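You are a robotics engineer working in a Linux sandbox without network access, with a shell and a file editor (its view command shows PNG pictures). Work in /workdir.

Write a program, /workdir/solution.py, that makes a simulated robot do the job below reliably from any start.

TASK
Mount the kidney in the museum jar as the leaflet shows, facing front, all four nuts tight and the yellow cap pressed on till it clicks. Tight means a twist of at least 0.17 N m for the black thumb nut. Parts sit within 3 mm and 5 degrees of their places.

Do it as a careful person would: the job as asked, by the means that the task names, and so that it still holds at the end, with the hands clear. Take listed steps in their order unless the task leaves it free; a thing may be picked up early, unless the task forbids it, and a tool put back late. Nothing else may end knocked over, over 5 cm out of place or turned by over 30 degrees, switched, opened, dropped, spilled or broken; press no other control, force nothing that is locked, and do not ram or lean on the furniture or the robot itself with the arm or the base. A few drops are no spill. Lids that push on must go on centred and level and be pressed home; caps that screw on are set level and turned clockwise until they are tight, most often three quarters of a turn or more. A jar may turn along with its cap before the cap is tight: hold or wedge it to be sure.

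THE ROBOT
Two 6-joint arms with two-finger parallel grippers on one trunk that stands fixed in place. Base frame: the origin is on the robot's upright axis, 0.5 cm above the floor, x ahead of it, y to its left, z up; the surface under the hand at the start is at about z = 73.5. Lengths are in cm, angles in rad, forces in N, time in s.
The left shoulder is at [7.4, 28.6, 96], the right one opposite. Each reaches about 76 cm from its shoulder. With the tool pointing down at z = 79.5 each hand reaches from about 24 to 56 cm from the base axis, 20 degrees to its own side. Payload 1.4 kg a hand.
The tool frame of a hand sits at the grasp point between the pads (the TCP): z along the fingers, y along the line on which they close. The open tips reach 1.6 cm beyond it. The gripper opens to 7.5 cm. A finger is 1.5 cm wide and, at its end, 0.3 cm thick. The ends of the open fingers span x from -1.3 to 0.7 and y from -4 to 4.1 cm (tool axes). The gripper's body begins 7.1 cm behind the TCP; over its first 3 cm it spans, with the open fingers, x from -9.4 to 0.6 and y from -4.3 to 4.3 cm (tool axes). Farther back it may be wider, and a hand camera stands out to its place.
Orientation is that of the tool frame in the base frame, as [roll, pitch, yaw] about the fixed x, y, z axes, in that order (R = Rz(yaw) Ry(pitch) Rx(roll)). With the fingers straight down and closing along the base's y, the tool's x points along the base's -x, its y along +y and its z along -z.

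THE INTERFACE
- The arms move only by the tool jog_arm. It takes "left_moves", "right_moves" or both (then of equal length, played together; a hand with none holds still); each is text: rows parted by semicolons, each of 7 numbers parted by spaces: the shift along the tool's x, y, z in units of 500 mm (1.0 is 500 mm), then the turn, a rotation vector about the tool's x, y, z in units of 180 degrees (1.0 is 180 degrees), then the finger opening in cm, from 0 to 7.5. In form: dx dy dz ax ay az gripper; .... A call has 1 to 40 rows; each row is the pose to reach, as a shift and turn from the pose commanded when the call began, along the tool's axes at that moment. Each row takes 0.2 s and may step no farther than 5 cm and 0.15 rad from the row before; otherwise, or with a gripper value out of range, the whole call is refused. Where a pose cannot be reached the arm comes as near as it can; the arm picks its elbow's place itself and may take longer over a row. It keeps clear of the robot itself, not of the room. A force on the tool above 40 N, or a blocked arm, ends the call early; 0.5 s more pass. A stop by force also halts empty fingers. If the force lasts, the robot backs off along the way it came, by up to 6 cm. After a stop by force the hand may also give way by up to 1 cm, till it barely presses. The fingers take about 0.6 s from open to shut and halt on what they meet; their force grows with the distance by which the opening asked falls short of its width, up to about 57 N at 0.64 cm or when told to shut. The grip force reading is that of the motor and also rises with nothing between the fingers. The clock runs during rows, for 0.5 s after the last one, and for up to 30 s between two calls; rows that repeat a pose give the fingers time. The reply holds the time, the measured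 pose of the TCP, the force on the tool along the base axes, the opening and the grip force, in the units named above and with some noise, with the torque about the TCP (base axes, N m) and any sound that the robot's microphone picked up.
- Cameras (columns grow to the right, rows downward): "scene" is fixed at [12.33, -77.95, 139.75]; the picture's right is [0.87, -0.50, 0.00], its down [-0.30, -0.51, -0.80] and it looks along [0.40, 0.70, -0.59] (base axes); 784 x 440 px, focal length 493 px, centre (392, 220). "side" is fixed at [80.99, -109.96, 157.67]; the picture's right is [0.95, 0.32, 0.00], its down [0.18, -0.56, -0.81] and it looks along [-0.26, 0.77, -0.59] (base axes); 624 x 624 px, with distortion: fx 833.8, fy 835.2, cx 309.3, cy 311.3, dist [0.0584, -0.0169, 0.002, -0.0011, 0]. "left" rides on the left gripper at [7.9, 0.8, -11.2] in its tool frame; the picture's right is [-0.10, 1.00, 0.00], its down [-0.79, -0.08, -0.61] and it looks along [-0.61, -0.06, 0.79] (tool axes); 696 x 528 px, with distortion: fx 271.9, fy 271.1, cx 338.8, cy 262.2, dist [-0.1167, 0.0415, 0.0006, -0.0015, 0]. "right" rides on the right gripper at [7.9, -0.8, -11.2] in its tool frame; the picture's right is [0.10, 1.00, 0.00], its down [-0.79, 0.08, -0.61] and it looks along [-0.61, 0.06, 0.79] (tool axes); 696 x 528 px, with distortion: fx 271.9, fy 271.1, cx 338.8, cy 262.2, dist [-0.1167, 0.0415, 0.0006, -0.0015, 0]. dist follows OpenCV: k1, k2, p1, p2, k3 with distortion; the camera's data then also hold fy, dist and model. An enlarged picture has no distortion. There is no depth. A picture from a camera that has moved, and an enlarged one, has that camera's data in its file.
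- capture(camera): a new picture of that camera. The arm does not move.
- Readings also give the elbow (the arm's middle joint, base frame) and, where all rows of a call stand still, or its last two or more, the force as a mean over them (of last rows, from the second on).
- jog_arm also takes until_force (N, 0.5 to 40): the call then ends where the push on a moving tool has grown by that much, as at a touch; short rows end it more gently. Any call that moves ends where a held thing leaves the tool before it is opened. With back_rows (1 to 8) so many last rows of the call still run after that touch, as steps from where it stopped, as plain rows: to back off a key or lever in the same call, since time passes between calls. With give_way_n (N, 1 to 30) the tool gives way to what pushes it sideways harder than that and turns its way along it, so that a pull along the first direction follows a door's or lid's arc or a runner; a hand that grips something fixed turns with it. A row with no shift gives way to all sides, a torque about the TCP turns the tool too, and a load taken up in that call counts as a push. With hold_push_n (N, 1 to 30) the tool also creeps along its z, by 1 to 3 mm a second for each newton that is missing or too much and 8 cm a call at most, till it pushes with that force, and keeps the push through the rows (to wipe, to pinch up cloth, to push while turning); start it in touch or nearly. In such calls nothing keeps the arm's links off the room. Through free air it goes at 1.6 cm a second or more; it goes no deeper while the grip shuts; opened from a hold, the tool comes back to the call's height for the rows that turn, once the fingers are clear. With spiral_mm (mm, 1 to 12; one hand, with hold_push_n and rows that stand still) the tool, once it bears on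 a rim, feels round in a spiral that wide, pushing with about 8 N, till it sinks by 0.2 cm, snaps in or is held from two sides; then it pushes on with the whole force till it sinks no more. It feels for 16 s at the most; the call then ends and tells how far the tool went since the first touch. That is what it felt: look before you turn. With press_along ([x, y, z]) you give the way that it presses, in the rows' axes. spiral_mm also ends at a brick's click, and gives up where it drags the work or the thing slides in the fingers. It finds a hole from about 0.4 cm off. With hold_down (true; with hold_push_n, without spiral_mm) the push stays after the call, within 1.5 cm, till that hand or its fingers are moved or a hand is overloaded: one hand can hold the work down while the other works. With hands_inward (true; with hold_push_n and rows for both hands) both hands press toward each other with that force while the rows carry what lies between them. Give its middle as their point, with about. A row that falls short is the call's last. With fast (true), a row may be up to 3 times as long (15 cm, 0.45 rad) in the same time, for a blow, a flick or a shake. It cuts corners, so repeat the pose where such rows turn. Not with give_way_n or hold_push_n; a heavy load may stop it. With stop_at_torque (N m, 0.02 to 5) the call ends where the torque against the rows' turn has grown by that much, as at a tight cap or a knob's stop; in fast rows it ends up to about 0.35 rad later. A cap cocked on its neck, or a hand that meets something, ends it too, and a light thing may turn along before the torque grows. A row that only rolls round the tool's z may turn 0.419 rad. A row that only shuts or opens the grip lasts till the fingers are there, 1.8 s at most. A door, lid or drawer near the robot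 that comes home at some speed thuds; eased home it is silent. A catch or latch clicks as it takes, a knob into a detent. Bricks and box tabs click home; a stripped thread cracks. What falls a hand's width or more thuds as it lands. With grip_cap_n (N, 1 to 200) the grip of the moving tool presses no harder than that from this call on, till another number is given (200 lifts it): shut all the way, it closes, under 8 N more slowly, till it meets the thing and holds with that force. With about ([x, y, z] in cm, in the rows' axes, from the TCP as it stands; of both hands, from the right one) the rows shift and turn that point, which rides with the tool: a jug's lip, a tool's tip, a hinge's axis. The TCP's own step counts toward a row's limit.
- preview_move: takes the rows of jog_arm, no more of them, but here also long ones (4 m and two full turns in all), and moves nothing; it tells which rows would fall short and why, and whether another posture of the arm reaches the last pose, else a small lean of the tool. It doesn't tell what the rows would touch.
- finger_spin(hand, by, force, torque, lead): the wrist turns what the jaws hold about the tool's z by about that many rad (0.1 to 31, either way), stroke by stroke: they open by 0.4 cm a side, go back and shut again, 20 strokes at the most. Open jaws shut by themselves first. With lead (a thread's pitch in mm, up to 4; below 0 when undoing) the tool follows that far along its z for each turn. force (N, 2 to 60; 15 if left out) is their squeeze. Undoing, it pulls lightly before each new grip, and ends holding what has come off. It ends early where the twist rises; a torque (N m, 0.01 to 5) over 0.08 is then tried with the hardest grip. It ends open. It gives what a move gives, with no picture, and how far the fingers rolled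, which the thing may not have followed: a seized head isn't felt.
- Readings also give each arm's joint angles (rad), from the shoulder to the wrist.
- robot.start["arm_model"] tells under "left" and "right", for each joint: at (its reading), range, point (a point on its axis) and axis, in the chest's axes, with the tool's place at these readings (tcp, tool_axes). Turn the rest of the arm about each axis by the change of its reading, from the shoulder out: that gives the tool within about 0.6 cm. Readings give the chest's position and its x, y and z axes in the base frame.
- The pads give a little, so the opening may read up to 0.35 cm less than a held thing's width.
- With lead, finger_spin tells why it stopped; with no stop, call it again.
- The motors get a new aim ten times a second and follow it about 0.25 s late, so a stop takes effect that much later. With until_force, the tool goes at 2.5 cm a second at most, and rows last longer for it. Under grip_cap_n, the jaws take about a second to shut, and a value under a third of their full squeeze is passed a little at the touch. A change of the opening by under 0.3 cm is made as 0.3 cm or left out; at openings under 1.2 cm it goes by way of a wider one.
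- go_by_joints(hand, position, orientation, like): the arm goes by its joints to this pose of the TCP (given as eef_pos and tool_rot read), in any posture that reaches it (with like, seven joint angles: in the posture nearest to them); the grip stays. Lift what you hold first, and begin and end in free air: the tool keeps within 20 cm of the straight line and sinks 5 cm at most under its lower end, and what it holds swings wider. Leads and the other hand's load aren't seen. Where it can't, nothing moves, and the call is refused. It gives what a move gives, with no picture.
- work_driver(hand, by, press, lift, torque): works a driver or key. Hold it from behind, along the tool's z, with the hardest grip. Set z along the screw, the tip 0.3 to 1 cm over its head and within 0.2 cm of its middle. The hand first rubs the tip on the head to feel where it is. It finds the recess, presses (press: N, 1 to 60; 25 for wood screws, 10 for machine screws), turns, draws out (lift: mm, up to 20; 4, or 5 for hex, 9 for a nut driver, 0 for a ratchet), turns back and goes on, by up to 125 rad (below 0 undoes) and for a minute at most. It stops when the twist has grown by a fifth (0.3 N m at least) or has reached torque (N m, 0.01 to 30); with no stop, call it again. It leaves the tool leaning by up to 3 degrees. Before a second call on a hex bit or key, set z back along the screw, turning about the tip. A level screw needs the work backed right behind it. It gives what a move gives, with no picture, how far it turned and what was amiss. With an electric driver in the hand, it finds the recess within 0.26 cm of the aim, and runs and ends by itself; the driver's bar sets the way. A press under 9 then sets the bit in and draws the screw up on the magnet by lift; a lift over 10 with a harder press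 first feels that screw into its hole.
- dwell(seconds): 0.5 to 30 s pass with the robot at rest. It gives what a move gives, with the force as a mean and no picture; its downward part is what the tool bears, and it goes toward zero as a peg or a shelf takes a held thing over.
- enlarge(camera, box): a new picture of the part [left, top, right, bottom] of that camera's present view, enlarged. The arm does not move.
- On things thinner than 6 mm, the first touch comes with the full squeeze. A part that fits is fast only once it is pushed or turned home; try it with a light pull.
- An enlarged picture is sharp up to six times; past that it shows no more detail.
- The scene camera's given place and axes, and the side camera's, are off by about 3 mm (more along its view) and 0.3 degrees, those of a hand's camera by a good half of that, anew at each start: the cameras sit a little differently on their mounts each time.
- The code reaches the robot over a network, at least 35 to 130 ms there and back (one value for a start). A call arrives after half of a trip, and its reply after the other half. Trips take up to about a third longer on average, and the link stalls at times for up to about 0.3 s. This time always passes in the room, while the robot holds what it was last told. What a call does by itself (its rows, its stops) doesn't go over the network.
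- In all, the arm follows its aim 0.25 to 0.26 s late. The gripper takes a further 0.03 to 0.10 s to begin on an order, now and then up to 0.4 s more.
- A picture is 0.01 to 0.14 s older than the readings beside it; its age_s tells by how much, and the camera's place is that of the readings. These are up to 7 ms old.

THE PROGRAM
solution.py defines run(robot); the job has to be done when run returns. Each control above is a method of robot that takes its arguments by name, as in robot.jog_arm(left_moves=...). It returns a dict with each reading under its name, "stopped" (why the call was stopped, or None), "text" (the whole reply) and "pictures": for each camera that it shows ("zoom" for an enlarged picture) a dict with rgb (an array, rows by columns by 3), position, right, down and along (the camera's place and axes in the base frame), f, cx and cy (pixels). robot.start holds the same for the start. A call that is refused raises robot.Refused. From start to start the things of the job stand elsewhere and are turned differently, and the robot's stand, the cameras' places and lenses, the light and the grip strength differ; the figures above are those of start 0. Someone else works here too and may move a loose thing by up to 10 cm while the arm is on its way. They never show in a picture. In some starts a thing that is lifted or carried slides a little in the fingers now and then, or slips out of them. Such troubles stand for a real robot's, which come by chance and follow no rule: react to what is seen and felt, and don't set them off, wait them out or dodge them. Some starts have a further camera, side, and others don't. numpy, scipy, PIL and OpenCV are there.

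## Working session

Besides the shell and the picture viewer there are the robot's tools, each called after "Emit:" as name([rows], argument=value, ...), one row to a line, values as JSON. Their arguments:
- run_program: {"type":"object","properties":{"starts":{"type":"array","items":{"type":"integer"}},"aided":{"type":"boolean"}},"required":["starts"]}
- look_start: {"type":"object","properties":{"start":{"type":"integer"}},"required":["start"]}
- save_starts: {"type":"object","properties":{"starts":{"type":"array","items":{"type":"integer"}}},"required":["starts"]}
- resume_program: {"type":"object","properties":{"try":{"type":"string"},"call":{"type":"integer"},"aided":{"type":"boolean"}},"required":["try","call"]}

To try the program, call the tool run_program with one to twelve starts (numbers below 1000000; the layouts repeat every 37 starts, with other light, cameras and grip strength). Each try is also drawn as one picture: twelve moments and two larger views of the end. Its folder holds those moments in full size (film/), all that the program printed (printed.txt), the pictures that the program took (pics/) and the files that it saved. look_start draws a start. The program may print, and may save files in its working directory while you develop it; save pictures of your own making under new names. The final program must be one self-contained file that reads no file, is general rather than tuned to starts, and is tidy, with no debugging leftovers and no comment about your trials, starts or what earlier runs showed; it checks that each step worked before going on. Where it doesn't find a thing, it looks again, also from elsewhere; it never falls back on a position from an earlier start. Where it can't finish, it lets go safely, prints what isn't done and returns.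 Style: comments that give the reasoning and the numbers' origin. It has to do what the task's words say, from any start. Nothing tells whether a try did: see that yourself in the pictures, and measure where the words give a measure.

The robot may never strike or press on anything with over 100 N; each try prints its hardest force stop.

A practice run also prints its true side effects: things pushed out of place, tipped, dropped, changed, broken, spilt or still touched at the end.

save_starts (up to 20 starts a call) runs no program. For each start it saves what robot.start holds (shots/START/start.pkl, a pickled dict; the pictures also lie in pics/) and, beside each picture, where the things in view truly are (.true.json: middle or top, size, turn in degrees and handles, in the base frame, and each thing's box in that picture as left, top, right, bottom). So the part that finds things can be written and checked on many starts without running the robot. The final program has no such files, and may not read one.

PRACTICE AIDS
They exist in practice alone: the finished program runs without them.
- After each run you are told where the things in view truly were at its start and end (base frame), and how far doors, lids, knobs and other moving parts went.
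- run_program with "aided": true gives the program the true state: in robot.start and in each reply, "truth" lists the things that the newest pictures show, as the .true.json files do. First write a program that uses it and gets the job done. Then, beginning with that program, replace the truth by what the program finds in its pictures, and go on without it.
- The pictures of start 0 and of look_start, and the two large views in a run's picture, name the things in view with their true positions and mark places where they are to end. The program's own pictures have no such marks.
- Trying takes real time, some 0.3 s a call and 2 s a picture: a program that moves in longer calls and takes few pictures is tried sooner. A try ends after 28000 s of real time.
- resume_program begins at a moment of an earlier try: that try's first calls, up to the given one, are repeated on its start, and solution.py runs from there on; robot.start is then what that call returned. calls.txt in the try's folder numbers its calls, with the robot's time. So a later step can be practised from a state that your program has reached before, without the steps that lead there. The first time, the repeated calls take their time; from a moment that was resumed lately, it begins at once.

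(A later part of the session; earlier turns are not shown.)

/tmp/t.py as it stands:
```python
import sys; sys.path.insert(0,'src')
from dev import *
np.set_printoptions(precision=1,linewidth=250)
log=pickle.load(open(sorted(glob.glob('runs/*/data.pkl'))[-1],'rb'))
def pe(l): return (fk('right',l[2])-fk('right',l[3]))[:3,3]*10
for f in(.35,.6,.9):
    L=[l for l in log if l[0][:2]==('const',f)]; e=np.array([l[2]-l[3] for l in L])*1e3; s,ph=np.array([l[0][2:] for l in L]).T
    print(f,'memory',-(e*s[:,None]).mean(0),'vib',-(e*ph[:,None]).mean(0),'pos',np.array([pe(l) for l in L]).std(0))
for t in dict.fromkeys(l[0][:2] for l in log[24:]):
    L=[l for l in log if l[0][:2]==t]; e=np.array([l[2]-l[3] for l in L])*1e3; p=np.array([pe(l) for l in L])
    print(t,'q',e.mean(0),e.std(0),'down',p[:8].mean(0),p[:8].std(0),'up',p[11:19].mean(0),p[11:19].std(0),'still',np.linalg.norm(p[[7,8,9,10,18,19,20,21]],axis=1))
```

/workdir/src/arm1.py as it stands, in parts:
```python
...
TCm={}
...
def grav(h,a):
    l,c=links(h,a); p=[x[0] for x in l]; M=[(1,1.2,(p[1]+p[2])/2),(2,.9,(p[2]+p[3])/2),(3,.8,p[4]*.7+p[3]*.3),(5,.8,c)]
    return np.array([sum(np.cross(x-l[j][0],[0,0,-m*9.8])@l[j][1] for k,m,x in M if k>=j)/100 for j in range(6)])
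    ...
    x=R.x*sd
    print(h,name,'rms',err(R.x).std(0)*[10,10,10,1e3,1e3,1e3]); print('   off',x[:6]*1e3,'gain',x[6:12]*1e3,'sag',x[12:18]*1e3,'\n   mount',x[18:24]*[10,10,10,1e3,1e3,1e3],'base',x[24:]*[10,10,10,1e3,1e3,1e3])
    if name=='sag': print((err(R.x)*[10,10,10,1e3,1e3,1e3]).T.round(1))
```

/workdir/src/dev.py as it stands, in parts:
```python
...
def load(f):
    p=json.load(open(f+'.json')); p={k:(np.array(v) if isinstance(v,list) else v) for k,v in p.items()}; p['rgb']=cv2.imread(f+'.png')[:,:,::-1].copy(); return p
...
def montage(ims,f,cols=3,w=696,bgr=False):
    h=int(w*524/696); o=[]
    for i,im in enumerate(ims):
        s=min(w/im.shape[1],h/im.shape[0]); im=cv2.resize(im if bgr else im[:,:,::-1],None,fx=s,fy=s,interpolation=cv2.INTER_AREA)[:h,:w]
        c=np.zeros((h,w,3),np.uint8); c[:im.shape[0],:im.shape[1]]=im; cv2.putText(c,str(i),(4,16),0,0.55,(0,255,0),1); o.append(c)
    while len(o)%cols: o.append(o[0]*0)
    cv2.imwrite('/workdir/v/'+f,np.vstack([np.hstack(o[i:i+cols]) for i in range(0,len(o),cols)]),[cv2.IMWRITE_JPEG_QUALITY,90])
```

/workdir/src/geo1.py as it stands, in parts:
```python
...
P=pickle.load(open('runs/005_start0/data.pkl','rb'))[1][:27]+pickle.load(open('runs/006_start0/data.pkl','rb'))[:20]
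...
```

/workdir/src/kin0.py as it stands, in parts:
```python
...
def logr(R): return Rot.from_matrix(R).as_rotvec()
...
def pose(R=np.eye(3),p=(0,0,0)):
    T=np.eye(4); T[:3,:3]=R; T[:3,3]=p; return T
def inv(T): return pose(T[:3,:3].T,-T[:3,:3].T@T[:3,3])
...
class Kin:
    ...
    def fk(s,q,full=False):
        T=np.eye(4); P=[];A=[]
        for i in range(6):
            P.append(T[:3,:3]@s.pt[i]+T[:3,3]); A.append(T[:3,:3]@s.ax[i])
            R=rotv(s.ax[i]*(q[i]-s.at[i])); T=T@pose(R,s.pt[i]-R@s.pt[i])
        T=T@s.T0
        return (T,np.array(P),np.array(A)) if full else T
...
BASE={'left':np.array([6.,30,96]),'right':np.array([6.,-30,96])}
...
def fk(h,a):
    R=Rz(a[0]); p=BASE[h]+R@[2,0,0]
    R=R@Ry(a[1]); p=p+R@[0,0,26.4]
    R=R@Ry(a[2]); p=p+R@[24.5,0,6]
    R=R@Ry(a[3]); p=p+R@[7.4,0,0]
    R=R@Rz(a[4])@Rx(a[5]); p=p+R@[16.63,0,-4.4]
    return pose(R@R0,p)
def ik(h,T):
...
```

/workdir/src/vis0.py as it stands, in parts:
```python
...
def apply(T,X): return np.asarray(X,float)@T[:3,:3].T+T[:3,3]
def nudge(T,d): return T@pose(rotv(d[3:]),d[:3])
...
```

Emit:
run_program(starts=[2], aided=true)

```text
start 2: the program ran to its end; ended at 331 s after 202 calls; force stops 0; side effects: none; picture: runs/009_start2/film.png
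truly, at the start (base frame, cm): blue backing plate middle [64.3, 24.2, 79.4], turned -83.0 degrees; kidney mount middle [57.3, 23.4, 79.4], turned -83.0 degrees; red fibre gasket middle [40.3, 19.0, 74.6], turned -92.0 degrees; clear jar lid middle [62.9, -30.3, 74.4], turned -54.0 degrees; black thumb nut middle [42.1, -4.7, 73.7], turned 30.0 degrees; black thumb nut middle [35.4, -24.3, 73.7], turned -110.0 degrees; black thumb nut middle [50.9, -17.0, 73.7], turned -13.0 degrees; black thumb nut middle [43.4, -12.8, 73.7], turned -28.0 degrees; yellow filler cap middle [42.7, -28.0, 73.8], turned -36.0 degrees; gasket rest middle [40.3, 19.0, 73.7], turned -92.0 degrees; museum jar middle [54.3, -0.4, 81.4], turned -90.0 degrees; plate holder middle [60.7, 23.8, 74.7], turned -83.0 degrees; molar tooth middle [60.4, -59.7, 76.3], turned -90.0 degrees
truly, at the end (base frame, cm): blue backing plate middle [64.3, 24.2, 79.4], turned -83.0 degrees; kidney mount middle [57.3, 23.4, 79.4], turned -83.0 degrees; red fibre gasket middle [40.3, 19.0, 74.6], turned -92.0 degrees; clear jar lid middle [62.9, -30.3, 74.4], turned -54.0 degrees; black thumb nut middle [42.1, -4.7, 73.7], turned 30.0 degrees; black thumb nut middle [35.4, -24.3, 73.7], turned -110.0 degrees; black thumb nut middle [50.9, -17.0, 73.7], turned -13.0 degrees; black thumb nut middle [43.4, -12.8, 73.7], turned -28.0 degrees; yellow filler cap middle [42.7, -28.0, 73.8], turned -36.0 degrees; museum jar middle [54.3, -0.4, 81.4], turned -90.0 degrees; leaflet middle [89.3, -22.4, 86.3], turned -103.0 degrees; gasket rest middle [40.3, 19.0, 73.7], turned -92.0 degrees; molar tooth middle [60.4, -59.7, 76.3], turned -90.0 degrees; canine tooth middle [67.0, -59.6, 76.9], turned -90.0 degrees
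```

```bash
cd /workdir && python3 /tmp/t.py
```

```text
0.35 memory [ 1.1  0.6 -2.9  0.4 -1.7  1.1] vib [ 0.8 -0.6  0.7  0.5 -0.3  1.2] pos [0.8 0.7 1.3]
0.6 memory [ 0.5  0.3 -0.6 -0.1 -0.1 -0.5] vib [ 0.2 -0.2 -0.2  2.6  1.2  1.1] pos [0.9 0.7 0.9]
0.9 memory [-1.8  0.4  0.   0.9  2.7 -2.4] vib [ 1.   3.1 -0.3  3.2  1.8  0.5] pos [0.9 1.3 2.1]
('comp', 0.15) q [-0.4 -0.3  1.6 -0.1 -0.  -0.3] [1.9 0.9 4.3 4.6 1.1 0.9] down [-0.  -0.5  0.5] [0.4 0.8 0.9] up [-0.7 -0.2 -1.6] [0.2 1.  0.9] still [1.2 0.6 0.5 0.5 3.2 3.2 1.4 0.7]
('comp', 0.5) q [-0.5  2.1 -1.6  2.6  1.  -0.3] [2.  1.6 3.3 3.2 1.9 1.5] down [ 0.2 -0.2  0.6] [0.4 0.8 0.2] up [-0.5 -0.4 -2.4] [0.5 0.7 0.4] still [1.4 1.  1.5 1.2 2.6 1.9 1.4 2.4]
('comp1.4', 0.15) q [ 0.3  0.3  0.5  0.1 -0.4 -0.5] [2.1 1.  3.6 5.1 1.5 2.2] down [ 0.1  0.1 -0.3] [0.4 1.  0.9] up [-0.4  0.4 -0.5] [0.4 0.8 0.9] still [1.9 1.3 2.  2.1 2.3 2.1 1.8 0.8]
('comp1.4', 0.5) q [ 0.2  0.9  0.2  0.8 -0.8 -0. ] [2.2 1.5 2.8 3.6 1.7 2. ] down [ 0.1  0.1 -0.5] [0.3 1.  0.5] up [-0.4 -0.3 -1. ] [0.4 1.2 0.9] still [0.8 1.8 0.7 0.8 2.1 1.2 2.5 1.3]
('dith', 0.15) q [ 0.3  3.  -2.2  0.8 -1.5 -0.7] [1.8 2.2 2.8 2.4 2.1 1.5] down [ 0.2 -0.  -0.8] [0.6 0.8 0.6] up [ 0.6 -0.1 -1.1] [0.5 1.  1.7] still [1.  1.8 1.1 1.5 3.3 1.1 0.7 0.9]
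('dith', 0.5) q [-0.3  1.2 -0.6  0.   0.3 -1.1] [1.4 2.6 3.5 2.8 1.8 1.3] down [ 0.3 -0.1 -0.5] [0.7 0.4 0.7] up [ 0.2  0.  -0.5] [0.7 0.7 1.2] still [1.  3.4 1.4 1.1 1.2 1.8 0.6 2.7]
('kick', 0.15) q [ 0.   0.7 -0.3  1.1 -0.2 -0.2] [1.3 1.7 2.7 3.  1.2 1.7] down [ 0.2 -0.   0.4] [0.5 0.4 0.8] up [-0.4 -0.1 -0.8] [0.4 0.7 1. ] still [1.1 1.1 1.3 1.1 2.4 0.4 1.7 2. ]
('kick', 0.5) q [-0.8  0.9  0.9  0.5  0.5 -0.4] [1.1 1.1 3.6 3.7 0.6 0.9] down [ 0.2 -0.4  0.2] [0.3 0.5 0.6] up [-0.6 -0.5 -2.1] [0.2 0.5 0.4] still [0.6 1.1 0.6 0.7 3.  1.6 1.5 1.5]
```

```bash
cd /workdir && sed -i "s/    if name=='sag': print.*/    if name=='sag': CAL[h]=x/; s/^TCm={}/TCm={};CAL={}/; s/^    print(h,name,'rms'/    0 and print(h,name,'rms'/; s/; print('   off'/; 0 and print('   off'/" src/arm1.py && cat > /tmp/t.py <<'E'
import sys; sys.path.insert(0,'src')
from arm1 import *
def true(h,Rd):
    x=CAL[h]; a=ik(h,Rd); W=pose(p=BASE[h]); W=nudge(W,x[24:30])@inv(W); T=W@fk(h,a+x[:6]+x[12:18]*grav(h,a)); return T,nudge(T@TCm[h],x[18:24])
Q=pickle.load(open('runs/006_start0/data.pkl','rb'))[20:]
def rect(p,ax,val,ur,vr,s):
    T=true('left',p['read']['left'])[0]; C=true(p['cam'],p['read'][p['cam']])[1]
    print(p['tag'],(inv(T)@C)[:3,3])
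    u,v=np.meshgrid(np.arange(ur[0],ur[1],1/s),np.arange(vr[0],vr[1],1/s)); X=np.stack([u,u*0+val,v] if ax=='y' else [u*0+val,u,v],-1)
    c=apply(inv(C)@T,X); m=(c[...,:2]/c[...,2:]*p['f']+[p['cx']-.5,p['cy']-.5]).astype(np.float32)
    im=cv2.remap(p['rgb'],m[...,0],m[...,1],1); im=(255*(im/255.)**0.6).astype(np.uint8)
    for k in range(ur[0],ur[1]):
        for l in range(vr[0],vr[1]): cv2.circle(im,(int((k-ur[0])*s),int((l-vr[0])*s)),3 if k==0 and l==0 else 1,(255,0,0) if k%5==0 or l%5==0 else (0,255,255),-1)
    return im
ims=[rect(Q[8],'y',-1.8,(-14,12),(-22,3),20),rect(Q[9],'y',-1.7,(-7,4),(-6,3),60),rect(Q[6],'x',0,(-10,10),(-16,3),27),rect(Q[16],'x',0,(-10,10),(-16,3),27),rect(Q[17],'x',0,(-5,5),(-6,3),60),rect(Q[2],'y',-3.8,(-11,4),(-9,3),44)]
montage(ims,'a.jpg',3,660)
E
python3 /tmp/t.py
```

```text
hand [-18.13 -27.89   2.39]
tips [-18.13 -27.89   2.39]
hand [-32.29   7.1    2.37]
hand [32.31 -7.92  2.36]
tips [32.31 -7.92  2.36]
own [  7.92   0.77 -11.12]
```

View /workdir/v/a.jpg

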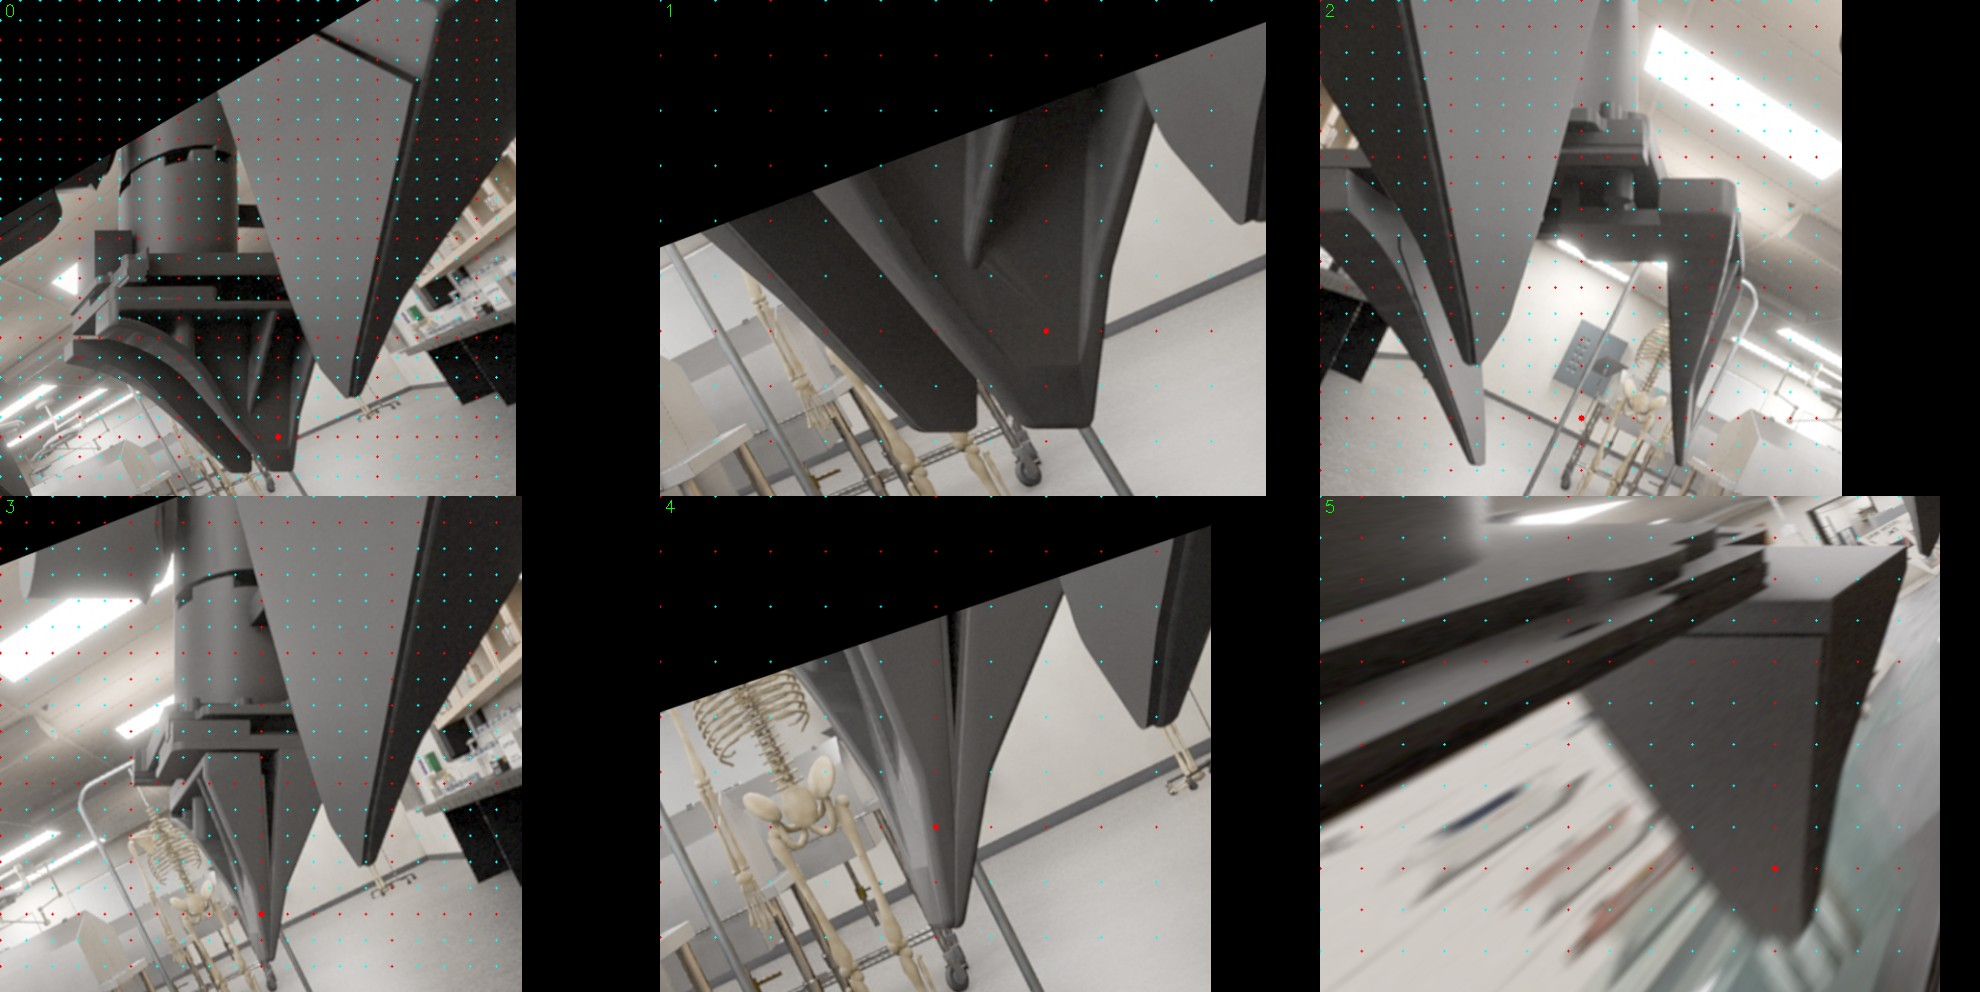

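```bash
cd /workdir && cat > /tmp/t.py <<'E'
import sys; sys.path.insert(0,'src')
from geo1 import *
_,Ts,Bs=pickle.load(open('v/geo.pkl','rb'))
def rect(i,T,ax,val,ur,vr,s):
    p=P[i];C=Ts[i]; print((inv(T)@C)[:3,3])
    u,v=np.meshgrid(np.arange(ur[0],ur[1],1/s),np.arange(vr[1],vr[0],-1/s)); X=np.stack({'y':[u,u*0+val,v],'x':[u*0+val,u,v],'z':[u,v,u*0+val]}[ax],-1)
    c=apply(inv(C)@T,X); m=(c[...,:2]/c[...,2:]*p['f']+[p['cx']-.5,p['cy']-.5]).astype(np.float32)
    im=cv2.remap(p['rgb'],m[...,0],m[...,1],1); im=(255*(im/255.)**0.7).astype(np.uint8)
    for k in range(ur[0],ur[1]):
        for l in range(vr[0],vr[1]): cv2.circle(im,(int((k-ur[0])*s),int((vr[1]-l)*s)),3 if k==0 and l==0 else 1,(255,0,0) if k%5==0 or l%5==0 else (0,255,255),-1)
    return im
ims=[rect(45,Bs[6],'y',-1.,(-7,7),(-1,12),38),rect(44,Bs[6],'y',-1.,(-7,7),(-1,12),38),rect(7,Bs[6],'y',-.8,(-7,7),(-1,12),38),rect(42,Bs[1],'z',0,(-9,9),(-7,7),35),rect(43,Bs[1],'z',0,(-9,9),(-7,7),35),(255*(P[38]['rgb'][230:420,400:600]/255.)**.5).astype(np.uint8)]
montage(ims,'a.jpg',3,660)
log=pickle.load(open('runs/008_start0/data.pkl','rb'))
def A(r): q=r['joint angles']; return np.array([q[0],q[1],q[3]-np.pi/2,q[4],np.pi/2-q[5],q[6]])
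X=[];Y=[]
for l in log:
    a=A(l[2]); T=fk('right',a); Jm=np.array([np.r_[(fk('right',a+d*1e-5)-T)[:3,3]/100,logr(fk('right',a+d*1e-5)[:3,:3]@T[:3,:3].T)] for d in np.eye(6)])/1e-5
    Y.append(Jm@np.r_[l[2]['force'],l[2]['ft_torque']]); X.append(a-l[1][-1])
X=np.array(X);Y=np.array(Y)
for j in range(6): print(j,np.polyfit(X[:,j],Y[:,j],1),np.corrcoef(X[:,j],Y[:,j])[0,1],Y[:,j].std())
E
python3 /tmp/t.py; grep push runs/005_start0/printed.txt | cut -c1-200
```

```text
[ -0.27 -27.23  11.86]
[  0.83 -24.05  23.15]
[102.05  69.81  81.58]
[  1.32 -11.85  24.19]
[-6.39 -7.07 25.32]
0 [ 3.42 -0.03] 0.03719208653224077 0.22039880824977687
1 [27.25 -0.  ] 0.4733120168483399 0.36303964103076813
2 [41.5  -0.12] 0.25602321544426976 0.6867804538876116
3 [ 4.67 -0.07] 0.0630837710960957 0.3939978672950987
4 [ 8.6  -0.01] 0.4370581653804306 0.09387926771537826
5 [3.97 0.  ] 0.23561888010439092 0.0481838962297831
push cmd [43.2  -5.69 83.93] err [-0.32 -0.03  0.04] [-0.21  0.22  0.11] F [-4.0, -1.4, 0.7] [0.05, -0.18, 0.0] q [0.602, 0.435, 0.0, 1.944, 0.171, 1.658, 0.14] w 0.0 0.0
push cmd [43.7  -5.69 83.93] err [-0.86 -0.09  0.07] [-0.64  1.03  0.25] F [-6.2, -1.8, 2.3] [0.07, -0.33, -0.03] q [0.599, 0.442, 0.0, 1.927, 0.197, 1.653, 0.134] w 0.0 0.1
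push cmd [44.2  -5.69 83.93] err [-1.39 -0.13  0.09] [-0.92  1.97  0.57] F [-7.3, -1.8, 3.1] [0.07, -0.36, -0.09] q [0.597, 0.449, 0.0, 1.909, 0.225, 1.644, 0.131] w 0.0 0.1
push cmd [44.7  -5.69 83.93] err [-1.92 -0.18  0.13] [-1.22  3.16  0.9 ] F [-8.4, -0.4, 4.9] [0.07, -0.51, -0.09] q [0.592, 0.457, 0.0, 1.887, 0.258, 1.632, 0.126] w 0.0 0.1
push cmd [45.2  -5.69 83.93] err [-2.46 -0.21  0.15] [-1.26  4.16  1.26] F [-10.2, -2.2, 6.2] [0.1, -0.56, -0.07] q [0.588, 0.463, 0.0, 1.869, 0.283, 1.62, 0.12] w 0.0 0.0
push cmd [45.7  -5.69 83.93] err [-3.   -0.24  0.18] [-1.55  5.23  1.49] F [-12.6, -3.5, 9.0] [0.18, -0.71, -0.07] q [0.585, 0.473, 0.0, 1.847, 0.316, 1.611, 0.119] w 0.0 0.0
push cmd [46.2  -5.69 83.93] err [-3.55 -0.28  0.21] [-1.74  6.34  1.77] F [-14.6, -3.2, 8.5] [0.17, -0.76, -0.07] q [0.579, 0.482, 0.0, 1.826, 0.346, 1.6, 0.115] w 0.0 0.2
push cmd [46.7  -5.69 83.93] err [-4.07 -0.3   0.23] [-1.83  7.56  2.02] F [-16.1, -3.6, 10.0] [0.23, -0.91, -0.12] q [0.576, 0.49, 0.0, 1.805, 0.375, 1.588, 0.112] w 0.0 0.0
push cmd [47.2  -5.69 83.93] err [-4.61 -0.32  0.26] [-2.1   8.51  2.1 ] F [-17.0, -3.3, 10.3] [0.19, -0.91, -0.09] q [0.572, 0.499, 0.0, 1.784, 0.405, 1.58, 0.11] w 0.0 0.0
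push cmd [47.7  -5.69 83.93] err [-5.16 -0.33  0.29] [-2.04  9.43  2.45] F [-17.9, -3.6, 13.1] [0.2, -0.98, -0.12] q [0.569, 0.508, 0.0, 1.766, 0.428, 1.567, 0.105] w 0.0 0.0
push cmd [48.2  -5.69 83.93] err [-5.71 -0.36  0.34] [-2.28 10.78  2.68] F [-18.8, -4.6, 13.9] [0.24, -1.05, -0.13] q [0.565, 0.52, 0.0, 1.738, 0.464, 1.557, 0.103] w 0.0 0.1
push cmd [48.7  -5.69 83.93] err [-5.27  0.21  0.4 ] [-1.31  9.79  3.4 ] F [-16.3, -3.2, 9.3] [0.05, -0.68, 0.09] q [0.56, 0.541, 0.0, 1.709, 0.45, 1.543, 0.091] w 0.0 0.0
push cmd [49.2  -5.69 83.93] err [-4.65  0.92  0.57] [-0.    8.2   3.94] F [-14.3, -1.9, 10.6] [0.0, -0.61, 0.01] q [0.559, 0.559, 0.0, 1.682, 0.422, 1.532, 0.084] w 0.0 0.1
push cmd [49.7  -5.69 83.93] err [-5.17  0.9   0.59] [-0.18  9.19  4.  ] F [-17.6, -2.3, 11.7] [0.13, -0.89, -0.02] q [0.555, 0.571, 0.0, 1.658, 0.452, 1.525, 0.082] w 0.0 0.0
```

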